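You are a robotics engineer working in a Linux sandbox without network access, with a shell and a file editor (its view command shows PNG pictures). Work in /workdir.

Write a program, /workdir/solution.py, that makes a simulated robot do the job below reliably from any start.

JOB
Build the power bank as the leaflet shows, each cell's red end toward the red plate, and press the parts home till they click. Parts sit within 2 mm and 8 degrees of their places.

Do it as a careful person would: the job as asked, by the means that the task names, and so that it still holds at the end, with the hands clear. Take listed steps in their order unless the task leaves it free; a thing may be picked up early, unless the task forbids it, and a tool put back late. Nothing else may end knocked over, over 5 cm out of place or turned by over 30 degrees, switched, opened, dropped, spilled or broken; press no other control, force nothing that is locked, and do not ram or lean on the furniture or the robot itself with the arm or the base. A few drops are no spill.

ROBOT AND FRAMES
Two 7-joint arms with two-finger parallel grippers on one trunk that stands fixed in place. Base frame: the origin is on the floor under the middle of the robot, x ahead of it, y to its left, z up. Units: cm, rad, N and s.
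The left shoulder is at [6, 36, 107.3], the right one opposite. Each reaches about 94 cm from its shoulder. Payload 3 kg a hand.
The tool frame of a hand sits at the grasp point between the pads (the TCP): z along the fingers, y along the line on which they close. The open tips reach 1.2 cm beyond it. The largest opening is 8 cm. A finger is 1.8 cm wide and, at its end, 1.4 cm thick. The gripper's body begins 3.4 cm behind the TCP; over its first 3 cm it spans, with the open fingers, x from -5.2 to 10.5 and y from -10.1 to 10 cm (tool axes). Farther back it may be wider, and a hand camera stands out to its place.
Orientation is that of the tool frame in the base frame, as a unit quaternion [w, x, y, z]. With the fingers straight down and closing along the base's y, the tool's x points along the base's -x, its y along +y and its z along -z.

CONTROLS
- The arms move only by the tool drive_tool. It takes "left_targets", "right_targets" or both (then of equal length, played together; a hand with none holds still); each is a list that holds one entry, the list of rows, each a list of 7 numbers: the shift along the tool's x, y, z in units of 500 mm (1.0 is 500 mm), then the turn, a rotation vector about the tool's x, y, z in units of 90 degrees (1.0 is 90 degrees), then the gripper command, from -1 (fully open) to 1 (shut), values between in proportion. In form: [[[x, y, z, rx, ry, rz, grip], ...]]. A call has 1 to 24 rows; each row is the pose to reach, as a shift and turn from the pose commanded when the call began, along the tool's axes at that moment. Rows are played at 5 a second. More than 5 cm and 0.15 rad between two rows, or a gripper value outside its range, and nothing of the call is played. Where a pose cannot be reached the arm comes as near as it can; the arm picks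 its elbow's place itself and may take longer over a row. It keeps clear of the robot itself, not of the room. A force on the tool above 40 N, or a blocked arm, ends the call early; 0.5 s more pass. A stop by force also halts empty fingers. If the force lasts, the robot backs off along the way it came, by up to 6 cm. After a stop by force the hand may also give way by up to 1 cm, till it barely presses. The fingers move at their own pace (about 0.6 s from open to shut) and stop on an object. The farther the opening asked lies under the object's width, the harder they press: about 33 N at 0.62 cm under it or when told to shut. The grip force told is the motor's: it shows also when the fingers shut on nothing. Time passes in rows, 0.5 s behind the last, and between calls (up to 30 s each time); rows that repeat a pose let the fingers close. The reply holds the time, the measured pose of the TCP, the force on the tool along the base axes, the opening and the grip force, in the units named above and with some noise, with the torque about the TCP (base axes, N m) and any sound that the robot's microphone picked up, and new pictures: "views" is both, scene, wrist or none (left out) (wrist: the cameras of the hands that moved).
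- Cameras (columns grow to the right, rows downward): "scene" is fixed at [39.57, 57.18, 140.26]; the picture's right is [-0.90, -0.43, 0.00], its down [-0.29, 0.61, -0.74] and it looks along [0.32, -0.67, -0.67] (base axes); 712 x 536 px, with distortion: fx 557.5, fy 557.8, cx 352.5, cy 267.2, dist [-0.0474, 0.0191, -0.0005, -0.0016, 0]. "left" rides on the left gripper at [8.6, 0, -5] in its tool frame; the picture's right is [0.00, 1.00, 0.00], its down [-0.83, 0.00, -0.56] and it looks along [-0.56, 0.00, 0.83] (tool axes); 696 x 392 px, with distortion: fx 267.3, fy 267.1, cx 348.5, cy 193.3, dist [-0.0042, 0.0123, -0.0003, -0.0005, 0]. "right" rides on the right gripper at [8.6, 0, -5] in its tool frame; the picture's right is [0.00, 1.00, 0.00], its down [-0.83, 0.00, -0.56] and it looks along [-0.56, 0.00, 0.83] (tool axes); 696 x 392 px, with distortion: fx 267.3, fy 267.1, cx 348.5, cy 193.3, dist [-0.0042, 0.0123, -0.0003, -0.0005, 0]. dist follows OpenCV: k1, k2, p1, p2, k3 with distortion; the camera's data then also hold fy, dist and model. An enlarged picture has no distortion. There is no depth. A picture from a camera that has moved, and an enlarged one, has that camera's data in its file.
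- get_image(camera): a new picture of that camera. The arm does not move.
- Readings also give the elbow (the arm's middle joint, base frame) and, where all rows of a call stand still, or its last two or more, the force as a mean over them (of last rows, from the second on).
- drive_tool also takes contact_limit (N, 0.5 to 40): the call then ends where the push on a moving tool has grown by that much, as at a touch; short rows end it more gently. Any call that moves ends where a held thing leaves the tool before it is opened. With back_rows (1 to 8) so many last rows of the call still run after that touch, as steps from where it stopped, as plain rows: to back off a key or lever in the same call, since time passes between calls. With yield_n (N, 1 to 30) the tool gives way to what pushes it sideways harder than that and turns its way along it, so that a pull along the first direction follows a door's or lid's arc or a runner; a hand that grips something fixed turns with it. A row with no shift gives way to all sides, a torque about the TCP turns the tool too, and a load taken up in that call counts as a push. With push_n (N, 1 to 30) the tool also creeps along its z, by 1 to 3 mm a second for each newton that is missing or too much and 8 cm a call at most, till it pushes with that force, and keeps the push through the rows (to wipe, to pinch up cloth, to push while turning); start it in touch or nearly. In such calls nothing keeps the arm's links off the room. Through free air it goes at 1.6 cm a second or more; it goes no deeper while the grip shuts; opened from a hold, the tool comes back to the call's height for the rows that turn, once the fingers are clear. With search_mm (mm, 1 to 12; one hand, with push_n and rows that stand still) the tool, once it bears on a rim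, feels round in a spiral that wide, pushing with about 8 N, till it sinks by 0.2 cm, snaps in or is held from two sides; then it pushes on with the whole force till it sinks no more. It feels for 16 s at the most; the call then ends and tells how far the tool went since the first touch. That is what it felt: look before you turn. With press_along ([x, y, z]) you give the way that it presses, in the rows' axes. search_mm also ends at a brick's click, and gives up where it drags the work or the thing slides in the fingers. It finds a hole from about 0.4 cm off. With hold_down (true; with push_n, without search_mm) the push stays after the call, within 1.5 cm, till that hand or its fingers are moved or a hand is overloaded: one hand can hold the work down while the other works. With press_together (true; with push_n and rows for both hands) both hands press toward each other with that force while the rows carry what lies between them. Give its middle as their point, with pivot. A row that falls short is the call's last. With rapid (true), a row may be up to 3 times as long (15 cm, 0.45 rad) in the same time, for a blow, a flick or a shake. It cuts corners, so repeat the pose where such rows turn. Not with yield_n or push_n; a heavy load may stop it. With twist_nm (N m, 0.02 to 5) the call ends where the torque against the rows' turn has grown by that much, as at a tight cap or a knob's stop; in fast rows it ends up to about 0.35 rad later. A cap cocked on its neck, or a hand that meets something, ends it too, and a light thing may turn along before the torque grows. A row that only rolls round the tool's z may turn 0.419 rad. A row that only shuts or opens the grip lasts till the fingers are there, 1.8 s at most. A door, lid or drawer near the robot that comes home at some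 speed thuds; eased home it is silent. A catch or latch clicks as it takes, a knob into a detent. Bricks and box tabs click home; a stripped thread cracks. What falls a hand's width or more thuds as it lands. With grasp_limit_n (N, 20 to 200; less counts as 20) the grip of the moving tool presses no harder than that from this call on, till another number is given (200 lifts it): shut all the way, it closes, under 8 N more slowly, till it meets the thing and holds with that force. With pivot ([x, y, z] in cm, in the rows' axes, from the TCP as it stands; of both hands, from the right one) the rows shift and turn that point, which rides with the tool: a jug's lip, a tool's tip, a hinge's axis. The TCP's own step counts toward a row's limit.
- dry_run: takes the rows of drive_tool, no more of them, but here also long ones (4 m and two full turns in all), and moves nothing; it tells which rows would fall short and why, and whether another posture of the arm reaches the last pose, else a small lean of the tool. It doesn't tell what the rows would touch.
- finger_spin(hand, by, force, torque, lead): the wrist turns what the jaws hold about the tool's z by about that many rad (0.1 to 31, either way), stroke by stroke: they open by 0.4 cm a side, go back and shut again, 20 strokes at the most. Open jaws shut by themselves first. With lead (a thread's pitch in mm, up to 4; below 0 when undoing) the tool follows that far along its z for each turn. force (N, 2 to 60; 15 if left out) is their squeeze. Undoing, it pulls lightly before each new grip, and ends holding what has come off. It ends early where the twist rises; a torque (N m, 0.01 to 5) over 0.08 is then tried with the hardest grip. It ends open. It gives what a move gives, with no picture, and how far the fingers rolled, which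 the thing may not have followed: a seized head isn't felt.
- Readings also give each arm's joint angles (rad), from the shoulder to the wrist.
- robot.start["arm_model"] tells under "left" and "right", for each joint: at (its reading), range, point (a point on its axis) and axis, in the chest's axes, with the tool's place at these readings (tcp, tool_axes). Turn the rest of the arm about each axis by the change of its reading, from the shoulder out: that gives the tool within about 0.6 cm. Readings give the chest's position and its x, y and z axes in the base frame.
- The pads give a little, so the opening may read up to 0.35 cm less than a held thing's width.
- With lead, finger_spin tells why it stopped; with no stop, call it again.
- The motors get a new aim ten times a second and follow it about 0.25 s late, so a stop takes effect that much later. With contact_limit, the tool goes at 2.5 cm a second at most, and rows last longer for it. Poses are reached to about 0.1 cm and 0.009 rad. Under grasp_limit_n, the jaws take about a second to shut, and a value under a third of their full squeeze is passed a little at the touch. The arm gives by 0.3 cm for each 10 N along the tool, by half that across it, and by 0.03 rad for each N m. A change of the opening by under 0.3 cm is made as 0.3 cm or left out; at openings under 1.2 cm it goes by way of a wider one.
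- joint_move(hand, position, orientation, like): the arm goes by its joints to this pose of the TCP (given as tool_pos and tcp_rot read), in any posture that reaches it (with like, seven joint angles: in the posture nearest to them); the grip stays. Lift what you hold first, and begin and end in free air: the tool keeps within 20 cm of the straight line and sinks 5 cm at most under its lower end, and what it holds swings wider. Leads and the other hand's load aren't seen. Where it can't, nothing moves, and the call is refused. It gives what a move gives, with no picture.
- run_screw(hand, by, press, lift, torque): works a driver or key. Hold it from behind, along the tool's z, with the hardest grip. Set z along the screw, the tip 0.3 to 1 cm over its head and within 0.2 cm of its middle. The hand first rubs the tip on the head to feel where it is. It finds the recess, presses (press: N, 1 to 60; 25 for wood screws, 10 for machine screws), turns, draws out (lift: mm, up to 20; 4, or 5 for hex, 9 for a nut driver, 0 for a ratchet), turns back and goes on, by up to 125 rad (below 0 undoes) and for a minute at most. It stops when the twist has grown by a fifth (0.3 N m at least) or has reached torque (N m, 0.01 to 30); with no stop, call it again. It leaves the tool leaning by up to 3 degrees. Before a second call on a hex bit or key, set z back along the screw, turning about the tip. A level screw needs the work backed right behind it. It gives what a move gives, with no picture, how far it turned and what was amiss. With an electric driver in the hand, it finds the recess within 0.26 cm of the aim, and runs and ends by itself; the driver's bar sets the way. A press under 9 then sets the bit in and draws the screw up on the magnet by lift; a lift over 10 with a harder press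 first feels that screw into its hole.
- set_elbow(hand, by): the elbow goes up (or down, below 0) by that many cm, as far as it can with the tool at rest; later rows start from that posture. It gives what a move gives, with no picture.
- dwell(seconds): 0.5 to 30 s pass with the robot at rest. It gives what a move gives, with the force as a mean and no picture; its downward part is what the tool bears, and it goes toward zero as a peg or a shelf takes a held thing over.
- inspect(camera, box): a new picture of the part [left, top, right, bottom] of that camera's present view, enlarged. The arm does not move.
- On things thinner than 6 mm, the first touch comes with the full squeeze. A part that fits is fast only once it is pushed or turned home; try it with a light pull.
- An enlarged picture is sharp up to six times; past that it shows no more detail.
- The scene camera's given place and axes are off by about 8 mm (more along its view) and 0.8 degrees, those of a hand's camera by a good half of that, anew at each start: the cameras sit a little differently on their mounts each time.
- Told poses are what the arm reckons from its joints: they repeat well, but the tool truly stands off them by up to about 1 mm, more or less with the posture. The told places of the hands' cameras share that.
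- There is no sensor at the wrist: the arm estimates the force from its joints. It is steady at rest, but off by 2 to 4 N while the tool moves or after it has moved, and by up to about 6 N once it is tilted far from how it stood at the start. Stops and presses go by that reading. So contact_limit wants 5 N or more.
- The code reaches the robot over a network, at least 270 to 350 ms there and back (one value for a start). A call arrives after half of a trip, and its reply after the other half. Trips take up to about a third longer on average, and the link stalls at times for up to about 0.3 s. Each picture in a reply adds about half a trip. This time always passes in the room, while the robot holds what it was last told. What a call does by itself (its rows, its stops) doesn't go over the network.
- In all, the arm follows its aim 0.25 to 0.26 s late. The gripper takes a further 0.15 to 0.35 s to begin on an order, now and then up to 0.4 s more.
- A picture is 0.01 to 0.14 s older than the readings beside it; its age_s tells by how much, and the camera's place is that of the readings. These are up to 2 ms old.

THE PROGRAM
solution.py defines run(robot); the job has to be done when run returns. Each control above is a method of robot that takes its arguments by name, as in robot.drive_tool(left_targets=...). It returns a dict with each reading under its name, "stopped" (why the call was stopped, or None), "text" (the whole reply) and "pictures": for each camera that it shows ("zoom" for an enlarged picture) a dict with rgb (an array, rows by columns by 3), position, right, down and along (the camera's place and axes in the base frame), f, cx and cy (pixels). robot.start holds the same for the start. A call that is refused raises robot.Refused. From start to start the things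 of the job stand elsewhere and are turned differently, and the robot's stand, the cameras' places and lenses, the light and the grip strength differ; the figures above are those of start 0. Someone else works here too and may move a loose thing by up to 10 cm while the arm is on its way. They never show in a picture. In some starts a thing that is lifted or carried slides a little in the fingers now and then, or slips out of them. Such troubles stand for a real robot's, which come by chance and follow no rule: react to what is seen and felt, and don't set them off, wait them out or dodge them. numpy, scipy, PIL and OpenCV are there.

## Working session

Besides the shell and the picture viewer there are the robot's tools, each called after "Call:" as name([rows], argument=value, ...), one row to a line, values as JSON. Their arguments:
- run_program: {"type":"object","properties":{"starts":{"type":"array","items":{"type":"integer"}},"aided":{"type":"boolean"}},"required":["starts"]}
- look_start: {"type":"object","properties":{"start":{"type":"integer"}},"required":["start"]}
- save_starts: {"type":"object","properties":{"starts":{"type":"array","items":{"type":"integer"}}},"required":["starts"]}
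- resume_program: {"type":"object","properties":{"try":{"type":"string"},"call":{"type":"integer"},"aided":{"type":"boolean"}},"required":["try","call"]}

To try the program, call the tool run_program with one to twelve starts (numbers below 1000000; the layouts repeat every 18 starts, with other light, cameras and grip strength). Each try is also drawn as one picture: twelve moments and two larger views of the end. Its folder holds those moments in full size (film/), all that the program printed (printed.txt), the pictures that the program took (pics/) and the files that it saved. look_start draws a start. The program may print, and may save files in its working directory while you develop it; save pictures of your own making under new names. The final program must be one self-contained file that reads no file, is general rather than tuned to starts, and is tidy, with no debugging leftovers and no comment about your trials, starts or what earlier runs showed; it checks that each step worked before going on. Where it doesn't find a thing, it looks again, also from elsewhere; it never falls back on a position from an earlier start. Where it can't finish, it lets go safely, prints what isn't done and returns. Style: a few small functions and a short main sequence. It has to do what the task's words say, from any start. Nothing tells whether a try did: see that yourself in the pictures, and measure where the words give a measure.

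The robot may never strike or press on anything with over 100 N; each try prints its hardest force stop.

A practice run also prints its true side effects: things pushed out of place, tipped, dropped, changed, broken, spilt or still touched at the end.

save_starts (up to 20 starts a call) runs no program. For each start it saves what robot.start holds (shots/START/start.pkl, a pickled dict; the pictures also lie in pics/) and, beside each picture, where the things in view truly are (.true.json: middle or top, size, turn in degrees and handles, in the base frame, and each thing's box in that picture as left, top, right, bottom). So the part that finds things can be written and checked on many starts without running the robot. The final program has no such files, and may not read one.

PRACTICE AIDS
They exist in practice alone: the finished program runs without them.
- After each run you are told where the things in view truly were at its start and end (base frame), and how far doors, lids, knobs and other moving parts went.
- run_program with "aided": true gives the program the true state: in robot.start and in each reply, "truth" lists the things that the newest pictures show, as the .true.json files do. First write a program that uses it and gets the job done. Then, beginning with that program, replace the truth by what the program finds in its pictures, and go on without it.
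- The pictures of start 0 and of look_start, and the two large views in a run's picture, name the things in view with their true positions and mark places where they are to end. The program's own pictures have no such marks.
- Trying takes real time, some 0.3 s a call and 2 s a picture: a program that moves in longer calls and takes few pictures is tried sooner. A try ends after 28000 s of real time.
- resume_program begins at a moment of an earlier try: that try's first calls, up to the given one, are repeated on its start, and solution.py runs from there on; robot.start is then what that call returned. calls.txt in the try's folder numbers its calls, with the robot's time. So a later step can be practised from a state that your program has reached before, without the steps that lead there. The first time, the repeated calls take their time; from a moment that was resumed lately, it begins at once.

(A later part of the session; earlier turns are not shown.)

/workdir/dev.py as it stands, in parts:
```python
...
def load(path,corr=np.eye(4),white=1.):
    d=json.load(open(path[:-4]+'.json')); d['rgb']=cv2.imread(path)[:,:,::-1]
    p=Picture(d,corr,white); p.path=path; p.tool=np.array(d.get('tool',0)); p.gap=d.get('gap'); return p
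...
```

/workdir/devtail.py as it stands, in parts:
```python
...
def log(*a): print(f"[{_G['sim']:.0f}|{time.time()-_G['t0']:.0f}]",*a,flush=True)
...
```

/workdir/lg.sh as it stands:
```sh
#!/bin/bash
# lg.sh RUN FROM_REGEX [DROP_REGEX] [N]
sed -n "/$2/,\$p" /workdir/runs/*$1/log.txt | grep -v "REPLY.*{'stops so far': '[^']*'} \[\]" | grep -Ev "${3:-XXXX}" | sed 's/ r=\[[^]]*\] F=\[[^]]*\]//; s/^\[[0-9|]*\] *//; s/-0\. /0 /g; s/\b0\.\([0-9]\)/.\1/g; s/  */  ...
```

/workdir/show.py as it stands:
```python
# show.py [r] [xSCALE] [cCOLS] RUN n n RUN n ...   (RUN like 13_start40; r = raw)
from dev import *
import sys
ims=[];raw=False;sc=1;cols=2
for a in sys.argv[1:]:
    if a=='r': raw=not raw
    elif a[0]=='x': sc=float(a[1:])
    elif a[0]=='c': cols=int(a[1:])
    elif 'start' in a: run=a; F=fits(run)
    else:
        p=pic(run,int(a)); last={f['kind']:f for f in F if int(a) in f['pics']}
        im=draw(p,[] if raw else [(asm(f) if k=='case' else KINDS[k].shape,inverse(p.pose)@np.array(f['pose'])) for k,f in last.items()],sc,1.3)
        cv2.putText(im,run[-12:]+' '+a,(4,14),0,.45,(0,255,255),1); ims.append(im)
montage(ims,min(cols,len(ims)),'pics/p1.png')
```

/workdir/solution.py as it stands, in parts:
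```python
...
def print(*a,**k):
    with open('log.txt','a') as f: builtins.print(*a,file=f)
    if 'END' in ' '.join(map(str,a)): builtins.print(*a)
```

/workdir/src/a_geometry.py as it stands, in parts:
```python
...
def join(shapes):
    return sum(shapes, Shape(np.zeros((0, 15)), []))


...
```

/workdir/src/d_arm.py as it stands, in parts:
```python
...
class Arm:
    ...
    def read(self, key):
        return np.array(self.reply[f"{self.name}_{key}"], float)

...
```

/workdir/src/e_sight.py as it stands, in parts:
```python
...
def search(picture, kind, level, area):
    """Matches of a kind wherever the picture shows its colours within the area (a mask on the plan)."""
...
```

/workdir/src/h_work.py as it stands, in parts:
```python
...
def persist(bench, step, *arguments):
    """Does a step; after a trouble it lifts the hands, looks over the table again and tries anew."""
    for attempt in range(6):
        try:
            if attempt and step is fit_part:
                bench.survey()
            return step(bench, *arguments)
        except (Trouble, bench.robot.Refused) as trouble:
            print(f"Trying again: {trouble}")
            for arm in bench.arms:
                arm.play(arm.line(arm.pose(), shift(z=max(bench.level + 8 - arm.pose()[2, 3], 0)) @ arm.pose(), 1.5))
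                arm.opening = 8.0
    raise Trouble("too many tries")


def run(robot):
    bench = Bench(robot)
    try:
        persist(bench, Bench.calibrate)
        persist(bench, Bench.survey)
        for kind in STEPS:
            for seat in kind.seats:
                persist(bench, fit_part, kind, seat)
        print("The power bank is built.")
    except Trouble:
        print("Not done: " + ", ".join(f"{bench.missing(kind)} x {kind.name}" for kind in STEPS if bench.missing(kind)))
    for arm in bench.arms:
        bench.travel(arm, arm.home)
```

View /workdir/pics/p1.png

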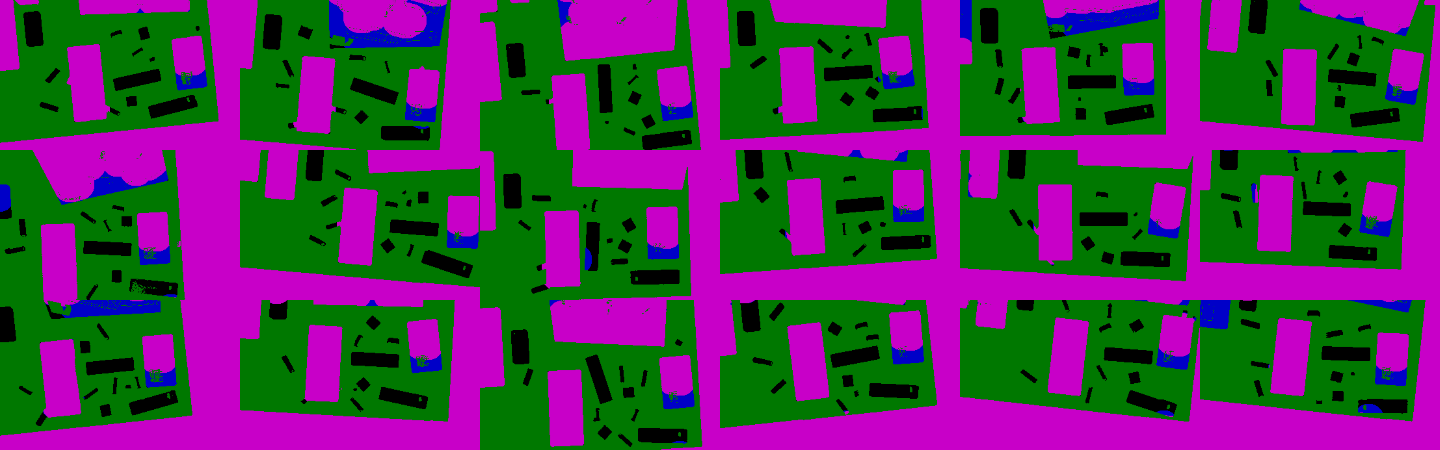

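Call:
run_program(starts=[72,78,80,85,43,48], aided=true)

```text
start 72: the program ran to its end; ended at 2000 s after 901 calls; force stops 0; side effects: none; picture: runs/019_start72/film.png
truly, at the start (base frame, cm): power bank case middle [68.9, -12.4, 73.5], turned -95.0 degrees; minus plate middle [79.3, 13.7, 74.5], turned -96.0 degrees; plus plate middle [78.9, 9.6, 74.5], turned -96.0 degrees; minus plate middle [78.4, 5.4, 74.5], turned -96.0 degrees; cell cradle middle [80.3, -15.5, 73.7], turned 29.0 degrees; lithium cell middle [60.9, 25.6, 74.0], turned -127.0 degrees; lithium cell middle [53.8, 2.7, 74.0], turned 166.0 degrees; cell cradle middle [60.3, -14.8, 73.7], turned -79.0 degrees; lithium cell middle [88.8, 11.8, 74.0], turned 21.0 degrees; lithium cell middle [62.3, -2.2, 74.0], turned 29.0 degrees; control board middle [68.5, -27.6, 74.8], turned -98.0 degrees; cell clamp middle [85.8, -5.2, 73.7], turned 86.0 degrees; cell clamp middle [79.5, -3.6, 73.7], turned -156.0 degrees; charge meter middle [84.3, -33.5, 74.0], turned -8.0 degrees; switch block middle [82.4, -37.1, 74.0], turned -114.0 degrees; power bank lid middle [50.6, -21.0, 74.0], turned -108.0 degrees
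truly, at the end (base frame, cm): power bank case middle [69.2, -12.3, 73.5], turned -94.0 degrees; minus plate middle [68.8, -17.4, 74.3], turned -95.0 degrees; plus plate middle [69.3, -10.5, 74.3], turned -95.0 degrees; minus plate middle [69.8, -3.7, 74.3], turned -95.0 degrees; cell cradle middle [69.0, -13.9, 73.9], turned 85.0 degrees; lithium cell middle [68.5, -7.1, 74.4], turned -95.0 degrees; lithium cell middle [70.7, -7.2, 74.4], turned -95.0 degrees; cell cradle middle [69.6, -7.1, 73.9], turned -94.0 degrees; lithium cell middle [70.1, -14.0, 74.4], turned 86.0 degrees; lithium cell middle [68.0, -13.9, 74.4], turned 85.0 degrees; control board middle [68.6, -19.5, 73.9], turned -94.0 degrees; cell clamp middle [69.1, -13.9, 75.0], turned 87.0 degrees; cell clamp middle [69.6, -7.1, 75.0], turned -95.0 degrees; charge meter middle [69.2, -18.9, 74.6], turned 87.0 degrees; switch block middle [67.3, -18.7, 74.6], turned 85.0 degrees; power bank lid middle [69.2, -12.3, 74.9], turned -94.0 degrees
[1999|1953] END fitted 17

start 78: the program ran to its end; ended at 1663 s after 786 calls; force stops 0; side effects: none; picture: runs/019_start78/film.png
truly, at the start (base frame, cm): power bank case middle [58.9, 1.7, 73.4], turned -89.0 degrees; minus plate middle [67.7, 26.1, 74.4], turned -86.0 degrees; plus plate middle [68.0, 21.9, 74.4], turned -86.0 degrees; minus plate middle [68.2, 17.7, 74.4], turned -86.0 degrees; cell cradle middle [46.6, 6.0, 73.6], turned -90.0 degrees; lithium cell middle [44.5, 26.2, 74.4], turned 96.0 degrees; lithium cell middle [57.1, 36.7, 74.0], turned -15.0 degrees; cell cradle middle [70.2, 8.6, 73.6], turned 167.0 degrees; lithium cell middle [67.6, 36.8, 74.0], turned 6.0 degrees; lithium cell middle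 [53.6, 30.9, 74.0], turned -31.0 degrees; control board middle [57.9, -14.3, 74.7], turned -88.0 degrees; cell clamp middle [71.3, -1.9, 73.6], turned 96.0 degrees; cell clamp middle [66.9, 2.9, 73.6], turned -90.0 degrees; charge meter middle [71.2, -3.8, 74.1], turned -83.0 degrees; switch block middle [52.6, 6.4, 73.5], turned 6.0 degrees; power bank lid middle [46.4, -12.7, 74.0], turned -80.0 degrees
truly, at the end (base frame, cm): power bank case middle [58.8, 1.4, 73.4], turned -90.0 degrees; minus plate middle [58.8, -3.7, 74.2], turned -89.0 degrees; plus plate middle [58.7, 3.2, 74.2], turned -90.0 degrees; minus plate middle [58.7, 10.0, 74.2], turned -89.0 degrees; cell cradle middle [58.8, -0.2, 73.8], turned -90.0 degrees; lithium cell middle [59.8, 6.7, 74.3], turned -89.0 degrees; lithium cell middle [59.8, -0.3, 74.3], turned 89.0 degrees; cell cradle middle [58.7, 6.6, 73.8], turned 91.0 degrees; lithium cell middle [57.7, 6.6, 74.3], turned -89.0 degrees; lithium cell middle [57.7, -0.2, 74.3], turned 91.0 degrees; control board middle [58.8, -5.8, 73.8], turned -90.0 degrees; cell clamp middle [58.7, 6.6, 74.9], turned 97.0 degrees; cell clamp middle [58.8, -0.2, 74.9], turned 89.0 degrees; charge meter middle [71.2, -3.8, 74.1], turned -83.0 degrees; switch block middle [52.6, 6.4, 73.5], turned 6.0 degrees; power bank lid middle [46.4, -12.7, 74.0], turned -80.0 degrees
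[1663|1586] END fitted 12

start 80: the program ran to its end; ended at 1587 s after 751 calls; force stops 0; side effects: none; picture: runs/019_start80/film.png
truly, at the start (base frame, cm): power bank case middle [52.5, 10.9, 74.5], turned -93.0 degrees; minus plate middle [57.7, 34.1, 75.4], turned -88.0 degrees; plus plate middle [57.9, 30.0, 75.4], turned -88.0 degrees; minus plate middle [58.0, 25.8, 75.4], turned -88.0 degrees; cell cradle middle [63.0, 3.6, 74.6], turned 0.0 degrees; lithium cell middle [60.4, 43.1, 75.0], turned 7.0 degrees; lithium cell middle [64.2, 18.2, 75.0], turned -123.0 degrees; cell cradle middle [41.9, 7.5, 74.6], turned -91.0 degrees; lithium cell middle [51.8, 45.8, 75.0], turned -78.0 degrees; lithium cell middle [36.0, 16.6, 75.0], turned 146.0 degrees; control board middle [50.5, -5.0, 75.7], turned -86.0 degrees; cell clamp middle [67.9, 6.9, 74.6], turned 169.0 degrees; cell clamp middle [61.2, 11.0, 74.6], turned -64.0 degrees; charge meter middle [54.3, -16.2, 74.7], turned -94.0 degrees; switch block middle [40.6, 7.4, 75.0], turned 0.0 degrees; power bank lid middle [37.6, -6.8, 75.0], turned -96.0 degrees
truly, at the end (base frame, cm): power bank case middle [52.4, 10.8, 74.5], turned -96.0 degrees; minus plate middle [51.8, 5.8, 75.2], turned -95.0 degrees; plus plate middle [52.5, 12.6, 75.2], turned -96.0 degrees; minus plate middle [53.3, 19.5, 75.2], turned -96.0 degrees; cell cradle middle [52.9, 16.0, 74.8], turned 84.0 degrees; lithium cell middle [53.2, 9.1, 75.3], turned 84.0 degrees; lithium cell middle [54.0, 15.9, 75.3], turned -96.0 degrees; lithium cell middle [51.8, 16.1, 75.3], turned -96.0 degrees; cell clamp middle [52.9, 16.0, 75.9], turned 84.0 degrees; cell clamp middle [52.2, 9.2, 75.9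], turned -96.0 degrees; power bank lid middle [52.4, 10.8, 75.8], turned -96.0 degrees; meter window middle [52.4, 4.3, 76.8], turned -94.0 degrees; button cap middle [50.2, 4.5, 76.8], turned 18.0 degrees; cell board middle [47.4, 29.6, 74.6], turned -86.0 degrees; small phone battery middle [59.8, 64.7, 75.4], turned -86.0 degrees
[1587|1633] END fitted 17

start 85: the program ran to its end; ended at 1623 s after 804 calls; force stops 0; side effects: none; picture: runs/019_start85/film.png
truly, at the start (base frame, cm): power bank case middle [67.5, 3.5, 73.8], turned -92.0 degrees; minus plate middle [76.6, 27.0, 74.7], turned -92.0 degrees; plus plate middle [76.4, 22.8, 74.7], turned -92.0 degrees; minus plate middle [76.3, 18.6, 74.7], turned -92.0 degrees; cell cradle middle [79.6, -1.5, 73.9], turned 123.0 degrees; lithium cell middle [74.4, 12.1, 74.3], turned 7.0 degrees; lithium cell middle [63.5, 37.4, 74.3], turned 13.0 degrees; cell cradle middle [59.6, -3.4, 73.9], turned -126.0 degrees; lithium cell middle [71.8, 39.8, 74.3], turned 77.0 degrees; lithium cell middle [73.5, 30.9, 74.3], turned -175.0 degrees; control board middle [62.1, -13.2, 75.0], turned -99.0 degrees; cell clamp middle [84.7, 15.2, 73.9], turned 98.0 degrees; cell clamp middle [79.6, 6.5, 73.9], turned 81.0 degrees; charge meter middle [73.1, -3.7, 74.0], turned 55.0 degrees; switch block middle [67.7, 7.6, 74.1], turned 164.0 degrees; power bank lid middle [50.8, -6.4, 74.3], turned -94.0 degrees
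truly, at the end (base frame, cm): power bank case middle [67.7, 3.7, 73.8], turned -92.0 degrees; minus plate middle [67.6, -1.3, 74.5], turned -92.0 degrees; plus plate middle [67.8, 5.5, 74.5], turned -92.0 degrees; minus plate middle [68.1, 12.4, 74.5], turned -92.0 degrees; cell cradle middle [67.7, 2.1, 74.1], turned 88.0 degrees; lithium cell middle [66.9, 9.0, 74.6], turned -91.0 degrees; lithium cell middle [69.0, 8.9, 74.6], turned -92.0 degrees; cell cradle middle [68.0, 8.9, 74.1], turned -92.0 degrees; lithium cell middle [66.6, 2.2, 74.6], turned 88.0 degrees; lithium cell middle [68.7, 2.1, 74.6], turned 88.0 degrees; control board middle [67.5, -3.5, 74.1], turned -92.0 degrees; cell clamp middle [67.9, 8.9, 75.2], turned 89.0 degrees; cell clamp middle [67.7, 2.1, 75.2], turned 88.0 degrees; charge meter middle [68.1, -2.8, 74.9], turned 86.0 degrees; switch block middle [66.2, -2.7, 74.9], turned -93.0 degrees; power bank lid middle [67.7, 3.7, 75.1], turned -92.0 degrees
[1623|1556] END fitted 14

start 43: the program ran to its end; ended at 1635 s after 736 calls; force stops 0; side effects: none; picture: runs/019_start43/film.png
truly, at the start (base frame, cm): power bank case middle [60.5, -6.1, 75.1], turned -95.0 degrees; minus plate middle [67.5, 18.1, 76.1], turned -92.0 degrees; plus plate middle [67.4, 13.9, 76.1], turned -92.0 degrees; minus plate middle [67.3, 9.7, 76.1], turned -92.0 degrees; cell cradle middle [51.2, -1.4, 75.3], turned 83.0 degrees; lithium cell middle [63.9, 24.6, 75.7], turned -150.0 degrees; lithium cell middle [70.4, 1.1, 75.7], turned 147.0 degrees; cell cradle middle [67.5, -6.5, 75.3], turned -110.0 degrees; lithium cell middle [56.5, 25.5, 75.7], turned 4.0 degrees; lithium cell middle [47.7, 14.8, 76.1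], turned 153.0 degrees; control board middle [55.5, -23.1, 76.4], turned -100.0 degrees; cell clamp middle [74.0, -9.0, 75.3], turned 95.0 degrees; cell clamp middle [74.5, -15.8, 75.3], turned 158.0 degrees; charge meter middle [56.5, -1.1, 75.4], turned -91.0 degrees; switch block middle [58.2, -30.5, 75.6], turned -29.0 degrees; power bank lid middle [45.2, -14.8, 75.7], turned -82.0 degrees
truly, at the end (base frame, cm): power bank case middle [60.5, -6.0, 75.1], turned -98.0 degrees; minus plate middle [59.9, -11.1, 76.0], turned -98.0 degrees; plus plate middle [60.8, -4.3, 75.9], turned -98.0 degrees; minus plate middle [61.8, 2.5, 75.9], turned -99.0 degrees; cell cradle middle [61.2, -0.9, 75.5], turned 82.0 degrees; lithium cell middle [60.2, -0.7, 76.0], turned -99.0 degrees; lithium cell middle [59.3, -7.5, 76.0], turned 82.0 degrees; cell cradle middle [60.3, -7.7, 75.5], turned -98.0 degrees; lithium cell middle [62.3, -1.1, 76.0], turned -98.0 degrees; lithium cell middle [61.4, -7.9, 76.0], turned 82.0 degrees; control board middle [59.5, -13.2, 75.5], turned -98.0 degrees; cell clamp middle [61.3, -0.9, 76.6], turned 81.0 degrees; cell clamp middle [60.3, -7.7, 76.6], turned -98.0 degrees; charge meter middle [60.2, -12.6, 76.2], turned 82.0 degrees; power bank lid middle [60.5, -6.0, 76.5], turned -98.0 degrees; meter window middle [60.3, -12.6, 77.4], turned -99.0 degrees
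[1634|1622] END fitted 17

start 48: the program ran to its end; ended at 1509 s after 689 calls; force stops 0; side effects: none; picture: runs/019_start48/film.png
truly, at the start (base frame, cm): power bank case middle [63.7, -2.9, 73.6], turned -90.0 degrees; minus plate middle [73.0, 19.9, 74.5], turned -90.0 degrees; plus plate middle [73.0, 15.7, 74.5], turned -90.0 degrees; minus plate middle [73.0, 11.5, 74.5], turned -90.0 degrees; cell cradle middle [54.5, 3.1, 73.7], turned 125.0 degrees; lithium cell middle [48.5, 18.2, 74.5], turned -135.0 degrees; lithium cell middle [59.6, 16.2, 74.5], turned -58.0 degrees; cell cradle middle [48.9, -4.5, 73.7], turned -16.0 degrees; lithium cell middle [64.1, 30.5, 74.1], turned 31.0 degrees; lithium cell middle [60.4, 23.7, 74.3], turned 40.0 degrees; control board middle [61.6, -24.1, 74.8], turned -99.0 degrees; cell clamp middle [73.0, -2.3, 73.7], turned 174.0 degrees; cell clamp middle [58.0, -16.0, 73.7], turned -133.0 degrees; charge meter middle [58.9, 9.6, 74.2], turned -127.0 degrees; switch block middle [65.6, -15.3, 73.7], turned -43.0 degrees; power bank lid middle [48.3, -18.7, 74.1], turned -92.0 degrees
truly, at the end (base frame, cm): power bank case middle [63.4, -3.6, 73.6], turned -91.0 degrees; minus plate middle [63.4, -8.7, 74.3], turned -91.0 degrees; plus plate middle [63.5, -1.8, 74.3], turned -91.0 degrees; minus plate middle [63.5, 5.1, 74.3], turned -91.0 degrees; cell cradle middle [63.4, -5.2, 73.9], turned 89.0 degrees; lithium cell middle [64.5, 1.6, 74.4], turned -90.0 degrees; lithium cell middle [64.5, -5.3, 74.4], turned 89.0 degrees; cell cradle middle [63.5, 1.6, 73.9], turned -91.0 degrees; lithium cell middle [62.4, -5.2, 74.5], turned 89.0 degrees; lithium cell middle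 [62.4, 1.7, 74.4], turned -91.0 degrees; control board middle [63.4, -10.8, 73.9], turned -91.0 degrees; cell clamp middle [63.4, -5.2, 75.0], turned -92.0 degrees; cell clamp middle [63.5, 1.6, 75.0], turned -93.0 degrees; charge meter middle [64.0, -10.1, 74.6], turned 89.0 degrees; switch block middle [62.1, -10.1, 74.6], turned 90.0 degrees; power bank lid middle [63.4, -3.6, 74.9], turned -91.0 degrees
[1509|1513] END fitted 17
```

```bash
cd /workdir && cat > an.py <<'E'
# an.py RUNPREFIX : compact anomalies
import sys,glob,re,numpy as np
def v(s): return np.array(s.split(),float)
for d in sorted(x for a in sys.argv[1:] for x in glob.glob(f'/workdir/runs/*{a}*')):
    try: L=open(d+'/log.txt').read().split('\n')
    except: continue
    out=[];part=''
    for l in L:
        p=re.search(r' p\[(\d+)',l); p='p'+p[1] if p else ''
        if m:=re.search(r'PART (\w+)\D+(\d+) call (\d+)',l): part=f"{m[1][:4]}{m[2]}#{m[3]}"; continue
        a=None
        if 'Trying again' in l or 'Not done' in l or 'too many' in l: a='!!'+l.split(': ',1)[-1].replace('the ','')[:75]
        elif m:=re.search(r'seated .* s=(\S+) dw=\[(.*?)\] r=\[(.*?)\]',l):
            if np.linalg.norm(v(m[2]))>.13 or abs(v(m[3])).max()>4.5 or float(m[1])<.45: a=f"seated {p} s{m[1]} d{np.linalg.norm(v(m[2])):.2f} r{abs(v(m[3])).max():.0f}"
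        elif m:=re.search(r'(pick|track|examine)\S* .* s=(\S+) dw=\[(.*?)\]',l):
            if float(m[2])<.5 or np.linalg.norm(v(m[3]))>(.9 if m[1]=='examine' else .3): a=f"{m[1]} {p} s{m[2]} d{np.linalg.norm(v(m[3])):.1f}"
        elif m:=re.search(r' held .* s=(\S+) dw=\[(.*?)\] r=\[(.*?)\](?: true_err=\[(.*?)\])?',l):
            if np.linalg.norm(v(m[2]))>.25 or abs(v(m[3])).max()>7 or (m[4] and np.linalg.norm(v(m[4]))>.2): a=f"held {p} d{np.linalg.norm(v(m[2])):.2f} r{abs(v(m[3])).max():.0f} e{np.linalg.norm(v(m[4] or '9')):.2f}"
        elif m:=re.search(r'feel (lower|pick) .* end \[(.*?)\]',l):
            if v(m[2])[2]>.2: a=f"{m[1]}@{v(m[2])[2]}"
        elif m:=re.search(r'plan (\w+).*cost.* up=(\S+)',l):
            if m[2]!='1.00' and m[1]!='cell': a=f">{m[1][:3]}{m[2]}"
        elif 'END' in l: a=l
        if a: out.append((f"\n  {part}: " if part else '')+a.replace('0.','.')); part=''
    print(d.split('/')[-1],'; '.join(out))
E
python3 an.py 019_
```

```text
019_start43 
  minu2#127: lower@.57; seated p34 s.83 d.16 r2; 
  minu3#163: pick p38 s.46 d.1; 
  plus4#198: examine p43 s.49 d.2; lower@.62; 
  swit12#486: >swi.97; 
  mete13#534: >met.00; >met.97; >met-.26; >met.97; 
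  lid14#633: lower@1.28; 
  wind15#668: pick p137 s.35 d.0; 
  butt16#703: [1634|1622] END fitted 17
019_start48 
  minu3#162: held p39 d.00 r0 e.20; seated p41 s.85 d.17 r2; seated p45 s.80 d.16 r2; 
  plus4#213: track p52 s.45 d.1; track p53 s.48 d.1; 
  swit12#496: >swi.92; 
  mete13#544: >met.92; pick p115 s.49 d.1; 
  wind15#621: track p135 s.45 d.1; seated p135 s.64 d.14 r2; 
  butt16#653: [1509|1513] END fitted 17
019_start72 
  minu3#167: lower@.69; lower@.65; lower@.67; lower@.68; lower@.68; lower@.69; lower@.21; !!left arm fell short; 
  plus4#257: examine p53 s.46 d.4; lower@.23; track p58 s.23 d.0; !!case is not where it was; 
  cell5#338: held p71 d.11 r1 e.22; lower@1.03; lower@1.0; lower@.86; held p73 d.14 r1 e.33; held p74 d.10 r2 e.37; lower@.93; lower@.9; lower@.84; held p75 d.13 r0 e.51; held p76 d.29 r3 e.28; lower@1.0; 
  cell8#476: !!no cell was found; 
  swit12#655: >swi.97; 
  mete13#703: >met.00; >met.97; pick p143 s.48 d.0; 
  wind15#802: examine p158 s.39 d.1; !!no window was found; 
  wind15#830: examine p164 s.47 d.1; 
  butt16#868: [1999|1953] END fitted 17
019_start78 
  crad0#60: track p18 s.49 d.1; track p19 s.40 d.0; 
  minu2#130: track p34 s.42 d.1; 
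  plus4#197: !!left arm was stopped: stopped in row 6 (left hand): held thing left tool; c; 
  plus4#230: seated p55 s.80 d.14 r1; 
  cell8#369: held p81 d.30 r0 e.21; 
  clam9#405: pick p87 s.00 d.1; !!clamp is not where it was; 
  clam9#434: !!right arm was stopped: stopped in row 8 (right hand): held thing left tool;; 
  clam9#471: >cla-.26; seated p107 s.92 d.01 r6; 
  clam10#526: >cla.97; 
  swit12#608: >swi.97; pick p128 s.00 d.0; !!switch is not where it was; 
  swit12#640: >swi.97; pick p135 s.00 d.0; !!switch is not where it was; 
  swit12#674: >swi.97; pick p142 s.00 d.3; !!switch is not where it was; 
  swit12#708: >swi.92; pick p149 s.01 d.1; !!switch is not where it was; 
  swit12#740: >swi.97; pick p156 s.00 d.0; !!switch is not where it was; 
  swit12#772: >swi.97; pick p163 s.00 d.2; !!switch is not where it was; !!1 x switch, 1 x meter, 1 x lid, 1 x window, 1 x button; [1663|1586] END fitted 12
019_start80 
  minu2#146: pick p34 s.45 d.0; lower@.52; 
  minu3#182: lower@.58; 
  plus4#219: pick p48 s.40 d.1; lower@.59; 
  cell6#290: held p63 d.09 r0 e.24; 
  cell7#330: held p70 d.01 r0 e.23; held p71 d.02 r0 e.21; 
  cell8#363: held p77 d.09 r0 e.21; 
  mete13#532: >met.97; pick p114 s.12 d.0; !!meter is not where it was; 
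  mete13#580: pick p121 s.20 d.0; !!meter is not where it was; 
  mete13#612: pick p128 s.37 d.0; 
  butt16#715: [1587|1633] END fitted 17
019_start85 
  crad0#60: >swi.97; pick p17 s.40 d.1; 
  minu3#177: held p42 d.01 r0 e.30; 
  cell8#358: !!left arm was stopped: stopped in row 9 (left hand): held thing left tool; c; 
  cell8#395: held p85 d.39 r1 e.18; 
  clam9#433: held p91 d.37 r2 e.12; 
  mete13#567: >met.92; pick p118 s.39 d.2; pick p121 s.47 d.0; 
  lid14#617: seated p131 s.89 d.17 r0; seated p135 s.91 d.19 r0; !!right arm was stopped: stopped in row 5 (right hand): held thing left tool;; !!case was not found; !!case was not found; !!case was not found; !!case was not found; !!case was not found; !!1 x lid, 1 x window, 1 x button; [1623|1556] END fitted 14
```

```bash
cd /workdir && python3 show.py x0.55 c4 19_start78 128 126 127 87 19_start80 114 19_start85 131 132 19_start43 38  19_start72 158 58 19_start78 19 19_start48 41; ./lg.sh 19_start85 "PART lid" "find_case|SURVEY|feel pick" 34
```

```text
PART lid 14 call 617
examine(.85) up=[0 .02 1.] lid p[126, 127] s=.88 dw=[.02 -.09 .08] r=[1.3 -.2 0] true_err=[.02 -.05 -.04]
plan lid at [50.82 -6.45 74.26] right cost=1.6 w=5 g=[.13 0. .98] pitch=[-8. -8.] drop=.0 goal=[67.58 3.63 75.14] up=1.00 (.1s)
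pick lid p[128] s=.92 dw=[0. -.03 0] r=[-.6 0. -.1] true_err=[.02 -.08 -.04]
held lid p[129] s=.82 dw=[.02 .03 .01] r=[-.4 0 0.] true_err=[.05 -.07 .04]
track case p[129] s=.69 dw=[.03 -.04 0] r=[0 0 -.3] true_err=[.01 -.01 .02]
held lid p[130] s=.83 dw=[.03 -.02 -.02] r=[0 0 -.1] true_err=[0 -.02 .02]
feel lower #635 from [.02 -.02 1.84] end [.06 -.04 .08] gap=4.94
feel press_home #639 from [0 .06 1.55] end [-.04 -.01 -.04] gap=.0
feel press_home #640 from [-.04 -.01 1.16] end [.07 0. .84] gap=.0
REPLY 643 None {'heard': 'snap'} []
press #644 F=[7.1, 12.8, 17.8, -1.5] moved [-.11 -.04 -.09]
track case p[131] s=.63 dw=[-.08 .04 .1] r=[0 0 .5] true_err=[-.07 .03 .13]
track case p[132] s=.60 dw=[-.03 .02 -.01] r=[0 0. -.3] true_err=[-.11 .05 .11]
seated lid p[131, 132] s=.89 dw=[.08 -.04 -.15] r=[-.1 -.2 -.3] true_err=[-.02 .01 -.02]
examine(.88) up=[0 .02 1.] lid p[133, 134] s=.90 dw=[0 .01 -.05] r=[1.1 .1 .2] true_err=[.01 0 -.01]
feel press_home #655 from [.01 .05 1.53] end [.01 -.01 .02] gap=.0
feel press_home #656 from [.01 -.01 1.22] end [.01 -.03 .61] gap=.0
press #662 F=[5.2, 13.4, 19.2, 26.4, 30.2, -.5] moved [.04 .05 0.]
track case p[135] s=.79 dw=[.02 0. .01] r=[0. 0 .1] true_err=[-.09 -.05 .12]
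track case p[136] s=.88 dw=[.06 -.01 .01] r=[0 0. -.1] true_err=[-.02 -.05 .13]
seated lid p[135, 136] s=.91 dw=[.13 .03 -.14] r=[-.2 0. -.1] true_err=[.11 -.02 .01]
examine(.90) up=[0 .02 1.] lid p[137, 138] s=.89 dw=[.05 .08 -.01] r=[0 0 -0.] true_err=[.06 -.03 -.02]
plan lid at [67.66 3.67 75.08] right cost=2.3 w=5 g=[.13 0. .98] pitch=[-8. -8.] drop=.0 goal=[67.58 3.65 75.25] up=1.00 (.3s)
pick lid p[139] s=.91 dw=[.02 -.03 .02] r=[-.7 .1 0] true_err=[.08 -.06 0]
REPLY 678 stopped in row 5 (right hand): the held thing left the tool; the commanded pose {} []
Trying again: the right arm was stopped: stopped in row 5 (right hand): the held thing left the tool; the commanded pose is now the measured one
Trying again: the case was not found
Trying again: the case was not found
Trying again: the case was not found
Trying again: the case was not found
Trying again: the case was not found
Not done: 1 x lid, 1 x window, 1 x button
END fitted 14
```

View /workdir/pics/p1.png

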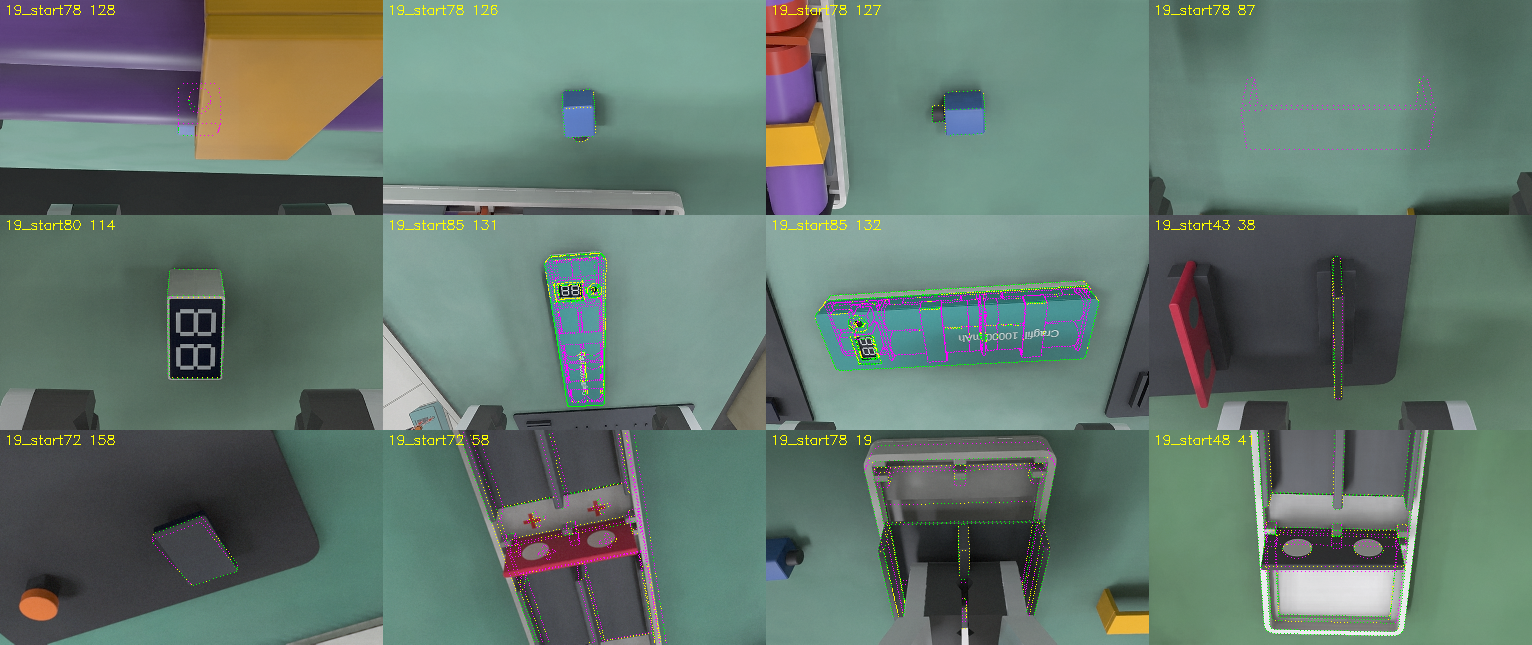

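```bash
cd /workdir && ./lg.sh 19_start72 "PART minus plate 3" "find_case|SURVEY|feel pick|press" 22;  ./lg.sh 19_start72 "PART cell 5" "find_case|SURVEY|feel pick|press" 30; ./lg.sh 19_start78 "PART cradle 0" "find_case|SURVEY|feel|press" 11; grep -h "seated.*plate" runs/019*/log.txt | cut -d' ' -f5,8- | sed 's/  */ /g; s/0\././g'
```

```text
PART minus plate 3 call 167
examine(1.00) up=[.02 0 1.] minus plate p[36, 37] s=.73 dw=[.01 .4 -.28] r=[0. -.9 1.7] true_err=[-.05 .03 -.08]
plan minus plate at [79.15 13.83 74.42] left cost=6.7 w=.24 g=[0 .88 1.52] pitch=[-30. -30.] drop=.0 goal=[68.6 -17.49 74.27] up=1.00 (.2s)
pick minus plate p[38] s=.85 dw=[.01 0 .02] r=[-.1 1.5 -.3] true_err=[-.04 .02 -.06]
held minus plate p[39] s=.92 dw=[.01 .03 0.] r=[.3 0. .7] true_err=[.03 -.02 -.01]
track case p[39] s=.78 dw=[-.01 0 -.04] r=[0. 0 0.] true_err=[.01 -.06 -.01]
held minus plate p[40] s=.85 dw=[0. -.01 0.] r=[.3 -.2 0] true_err=[.01 .01 -.05]
track case p[40] s=.68 dw=[.23 .03 -.06] r=[0 .2 .4] true_err=[.24 -.03 -.07]
feel lower #185 from [.01 .01 .85] end [.04 -.07 .69] gap=.13
feel lower #187 from [-.02 -.09 .66] end [.03 -.06 .65] gap=.13
feel lower #189 from [.02 -.08 .67] end [.04 -.05 .67] gap=.13
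held minus plate p[41] s=.91 dw=[0 .03 0.] r=[-.1 .1 -.1] true_err=[.03 -.03 -.06]
track case p[41] s=.79 dw=[-.24 -.03 .05] r=[0. -.2 -.5] true_err=[0 -.06 -.02]
held minus plate p[42] s=.88 dw=[0 -.01 0] r=[-.3 -.2 .1] true_err=[-.01 -.02 -.04]
track case p[42] s=.67 dw=[.23 .02 -.07] r=[0 .2 .6] true_err=[.23 -.04 -.09]
feel lower #198 from [0 .06 .9] end [0 -.05 .68] gap=.13
feel lower #200 from [.01 .03 .68] end [.04 .04 .68] gap=.13
feel lower #202 from [-.01 .02 .7] end [.03 .06 .69] gap=.13
held minus plate p[43] s=.88 dw=[.01 -.03 0.] r=[.3 .3 0] true_err=[.01 -.04 -.08]
track case p[43] s=.78 dw=[-.25 -.01 .09] r=[0. -.2 -.7] true_err=[-.02 -.05 0.]
held minus plate p[44] s=.84 dw=[0. .02 0.] r=[-.3 -.1 -.1] true_err=[.04 -.03 .01]
track case p[44] s=.69 dw=[.21 .05 -.08] r=[0 .1 .5] true_err=[.19 0. -.08]
PART cell 5 call 338
examine(.93) up=[0. -.01 1.] cell p[68, 69] s=.85 dw=[0. .01 .24] r=[-.5 -.4 0.] true_err=[-.01 .02 -.03]
plan cell at [60.89 25.62 73.97] left cost=5.9 w=1.84 g=[-.13 0. 1.01] pitch=[-8. -8.] drop=.5 goal=[68.54 -7.14 74.4] up=1.00 (1.9s)
pick cell p[70] s=.85 dw=[-.03 -.02 -.02] r=[0. -.2 -.1] true_err=[-.04 0 -.05]
held cell p[71] s=.74 dw=[-.01 -.11 .02] r=[-.1 -.7 .2] true_err=[-.07 -.17 -.12]
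track case p[71] s=.83 dw=[.03 .08 -.03] r=[0. 0 -.1] true_err=[-.03 .05 .01]
held cell p[72] s=.72 dw=[.02 -.02 .01] r=[-.1 -.1 .1] true_err=[-.03 -.13 -.14]
track case p[72] s=.79 dw=[.04 -.03 0] r=[0 0. .1] true_err=[.01 .01 0.]
feel lower #358 from [0. .04 1.5] end [.03 -.04 1.03] gap=1.7
feel lower #360 from [-.01 -.01 1.03] end [0. -.05 1.] gap=1.7
feel lower #362 from [-.01 .09 1.01] end [.02 -.05 .86] gap=1.7
held cell p[73] s=.54 dw=[-.02 -.04 -.13] r=[0. 1.1 -.4] true_err=[.03 -.23 -.23]
track case p[73] s=.79 dw=[-.02 .03 .02] r=[0. 0. -.1] true_err=[-.01 .04 .02]
held cell p[74] s=.63 dw=[-.04 -.09 .01] r=[-.1 2. .6] true_err=[-.08 -.29 -.21]
track case p[74] s=.76 dw=[.01 .01 -.03] r=[0 0 0.] true_err=[0 .05 0]
feel lower #371 from [-.01 .03 1.45] end [.02 -.05 .93] gap=1.7
feel lower #373 from [.02 -.08 .93] end [.04 -.07 .9] gap=1.7
feel lower #375 from [-.01 0 .91] end [.06 -.09 .84] gap=1.7
held cell p[75] s=.51 dw=[.01 -.01 -.13] r=[0. -.1 -.4] true_err=[0 -.32 -.4]
track case p[75] s=.83 dw=[.03 .02 .02] r=[0. 0 -.3] true_err=[-.08 .07 .02]
held cell p[76] s=.66 dw=[.02 .16 .24] r=[0 3.3 .3] true_err=[.01 -.21 -.18]
track case p[76] s=.77 dw=[.03 -.01 -.01] r=[0 0. .1] true_err=[-.04 .06 .01]
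feel lower #384 from [0. .01 1.49] end [.03 -.04 1.] gap=1.7
feel lower #386 from [-.03 -.03 1.02] end [.02 .03 .05] gap=1.7
track case p[77] s=.81 dw=[0. .09 .02] r=[0 0 -.1] true_err=[-.04 .04 .03]
track case p[78] s=.80 dw=[.03 -.03 -.03] r=[0 0. .1] true_err=[-.01 .01 -.01]
seated cell p[77, 78] s=.93 dw=[0. -.02 -.03] r=[.2 -.1 .2] true_err=[.02 -.01 -.07]
PART cell 6 call 404
examine(.86) up=[0 0 1.] cell p[79, 80] s=.87 dw=[-.09 .01 0.] r=[-.1 0 -.1] true_err=[.03 0 -.04]
plan cell at [53.83 2.7 73.96] right cost=6.9 w=6.5 g=[0 0 1.45] pitch=[0 -0.] drop=.8 goal=[70.91 -7.17 74.36] up=1.00 (5.0s)
PART cradle 0 call 60
examine(.86) up=[-.01 0 1.] cradle p[15, 16] s=.82 dw=[.09 .26 -.11] r=[0 .2 .4] true_err=[-.03 .07 -.09]
plan cradle at [70.17 8.67 73.51] left cost=3.1 w=.28 g=[0 0. 1.09] pitch=[0 0.] drop=.0 goal=[58.67 6.9 73.78] up=1.00 (1.2s)
pick cradle p[17] s=.81 dw=[.07 -.02 0.] r=[.1 -.4 -.1] true_err=[.04 .04 -.08]
held cradle p[18] s=.82 dw=[-.02 .04 0.] r=[.2 .1 .4] true_err=[-.04 .15 -.05]
track case p[18] s=.49 dw=[.13 -.03 -.02] r=[0 0 .2] true_err=[-.02 -.06 .02]
held cradle p[19] s=.84 dw=[0. -.03 -.01] r=[-.2 -.1 0.] true_err=[.03 .05 -.06]
track case p[19] s=.40 dw=[.03 -.02 -.01] r=[0 0 .2] true_err=[.01 -.08 .01]
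track case p[20] s=.61 dw=[.01 -.01 .02] r=[0. 0. -.1] true_err=[.02 -.09 .03]
track case p[21] s=.81 dw=[-.01 .14 0.] r=[0. 0 -0.] true_err=[.01 .05 .03]
seated cradle p[20, 21] s=.88 dw=[0. -.05 -.03] r=[.3 -2. .2] true_err=[.01 .12 -.17]
minus 35] s=.83 dw=[-.13 -.02 .09] r=[-1.7 .8 -.1] true_err=[-.08 .01 -.01]
minus 42] s=.84 dw=[-.02 -.02 .03] r=[-.2 -1.5 . ] true_err=[. .02 .03]
plus 49] s=.79 dw=[-.03 -.01 .04] r=[ .2 -1.3 .2] true_err=[-.08 -.03 .03]
minus 35] s=.78 dw=[-.03 . .05] r=[-.3 -1.6 -.2] true_err=[.03 .04 .09]
minus 42] s=.85 dw=[-.12 -.03 .12] r=[-2.3 .5 -.1] true_err=[-.04 .04 .09]
minus 46] s=.80 dw=[-.12 .02 .11] r=[-2.2 .4 .2] true_err=[.06 .08 .06]
plus 53] s=.58 dw=[-.04 -.01 -.03] r=[-. -.5 . ] true_err=[-.23 . .03]
minus 35] s=.84 dw=[.02 .01 .04] r=[-.1 -1.6 -. ] true_err=[-.06 -.03 .01]
minus 52] s=.82 dw=[.07 .01 .09] r=[ 2.1 .4 -. ] true_err=[-.04 . -.06]
plus 67] s=.74 dw=[ .01 -.03 .02] r=[-.1 -.9 -.4] true_err=[-.11 -.07 . ]
minus 35] s=.64 dw=[ .01 -.02 .03] r=[-.2 -.5 -.1] true_err=[-.01 .05 . ]
minus 42] s=.84 dw=[ .01 -.03 .04] r=[ .2 -.4 .3] true_err=[-.04 .06 .01]
plus 56] s=.80 dw=[-.03 .06 -.12] r=[-.6 .2 -. ] true_err=[-.08 .16 -.16]
minus 38] s=.84 dw=[-.09 -.01 .06] r=[-1.7 .7 -.3] true_err=[-.02 -.05 -.08]
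minus 45] s=.82 dw=[-.03 -.02 .03] r=[ .1 -.6 . ] true_err=[-.05 -.01 -.04]
plus 52] s=.83 dw=[-.03 -.01 .01] r=[ .3 -1. .6] true_err=[-.04 -.01 -.02]
minus 38] s=.86 dw=[-.01 -.02 .01] r=[.1 1.2 . ] true_err=[ .03 -.05 .17]
minus 45] s=.85 dw=[.01 . .02] r=[ .1 -2.1 -.2] true_err=[ .05 -.09 .18]
plus 52] s=.83 dw=[ .01 -. .02] r=[-. -1.2 -. ] true_err=[-.01 -.01 .19]
```

```bash
cd /workdir && python3 show.py x0.75 c3 19_start72 40 72 19_start78 19 r 19_start72 40 72 19_start78 19
```

```text
(no output)
```

View /workdir/pics/p1.png

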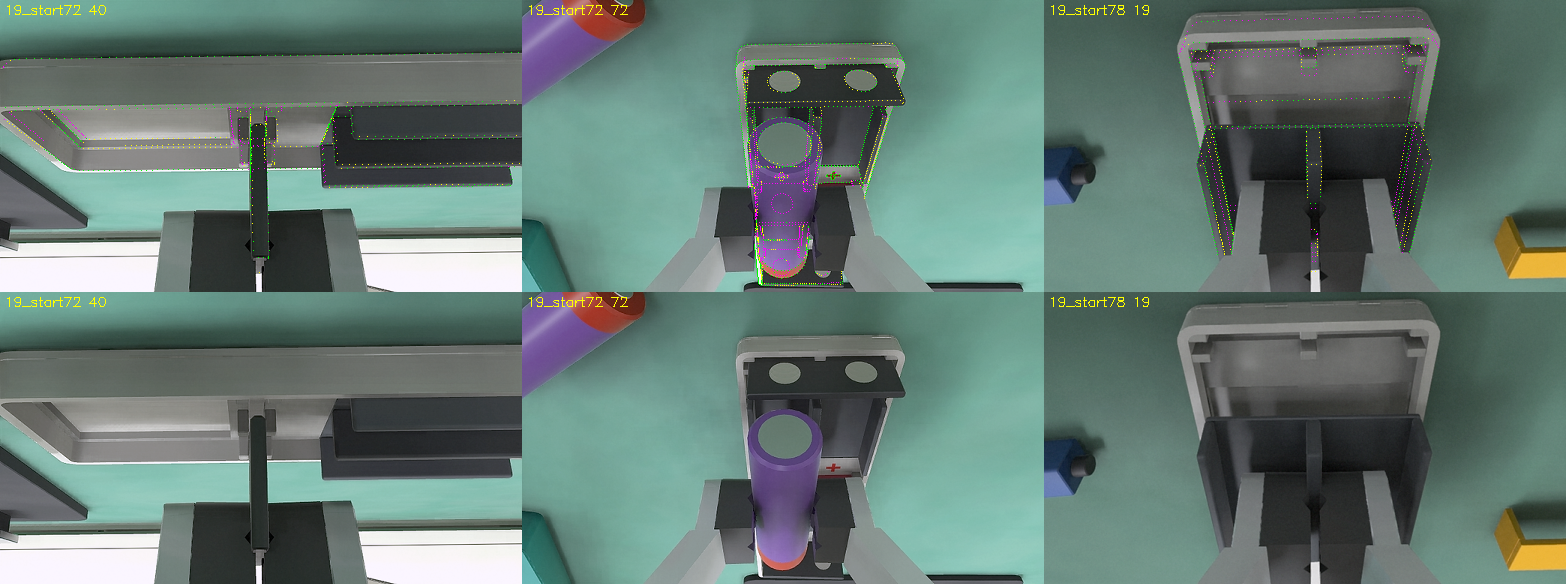

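```bash
cd /workdir && python3 - <<'E'
import json
d=json.load(open('runs/019_start72/p072.json'))
for t in d['truth'][:3]: print(t)
E
python3 - <<'E'
import cv2,numpy as np
def c(r,n,x0,y0,x1,y1,s): 
    a=cv2.imread(f'/workdir/runs/{r}/p{n:03}.png')[y0:y1,x0:x1]; return cv2.resize(a,None,fx=s,fy=s,interpolation=cv2.INTER_CUBIC)
a=c('019_start72',40,0,60,200,240,2.5); b=c('019_start72',72,270,45,450,225,2.5); d=c('019_start78',19,160,0,360,180,2.5)
cv2.imwrite('/workdir/pics/p1.png',np.hstack([a,b,d]))
E
```

```text
{'name': 'power bank case', 'centre': [69.3, -12.4, 73.5], 'size': [18.4, 5.0, 0.8], 'yaw': -94.0, 'tilt': 0, 'foot_top_z': [73.1, 73.9]}
{'name': 'minus plate', 'centre': [69.0, -17.4, 74.4], 'size': [0.2, 4.3, 1.9], 'yaw': -94.0, 'tilt': 2, 'foot_top_z': [73.3, 75.4]}
{'name': 'plus plate', 'centre': [69.5, -10.6, 74.3], 'size': [0.2, 4.3, 1.9], 'yaw': -95.0, 'tilt': 0, 'foot_top_z': [73.3, 75.2]}
```

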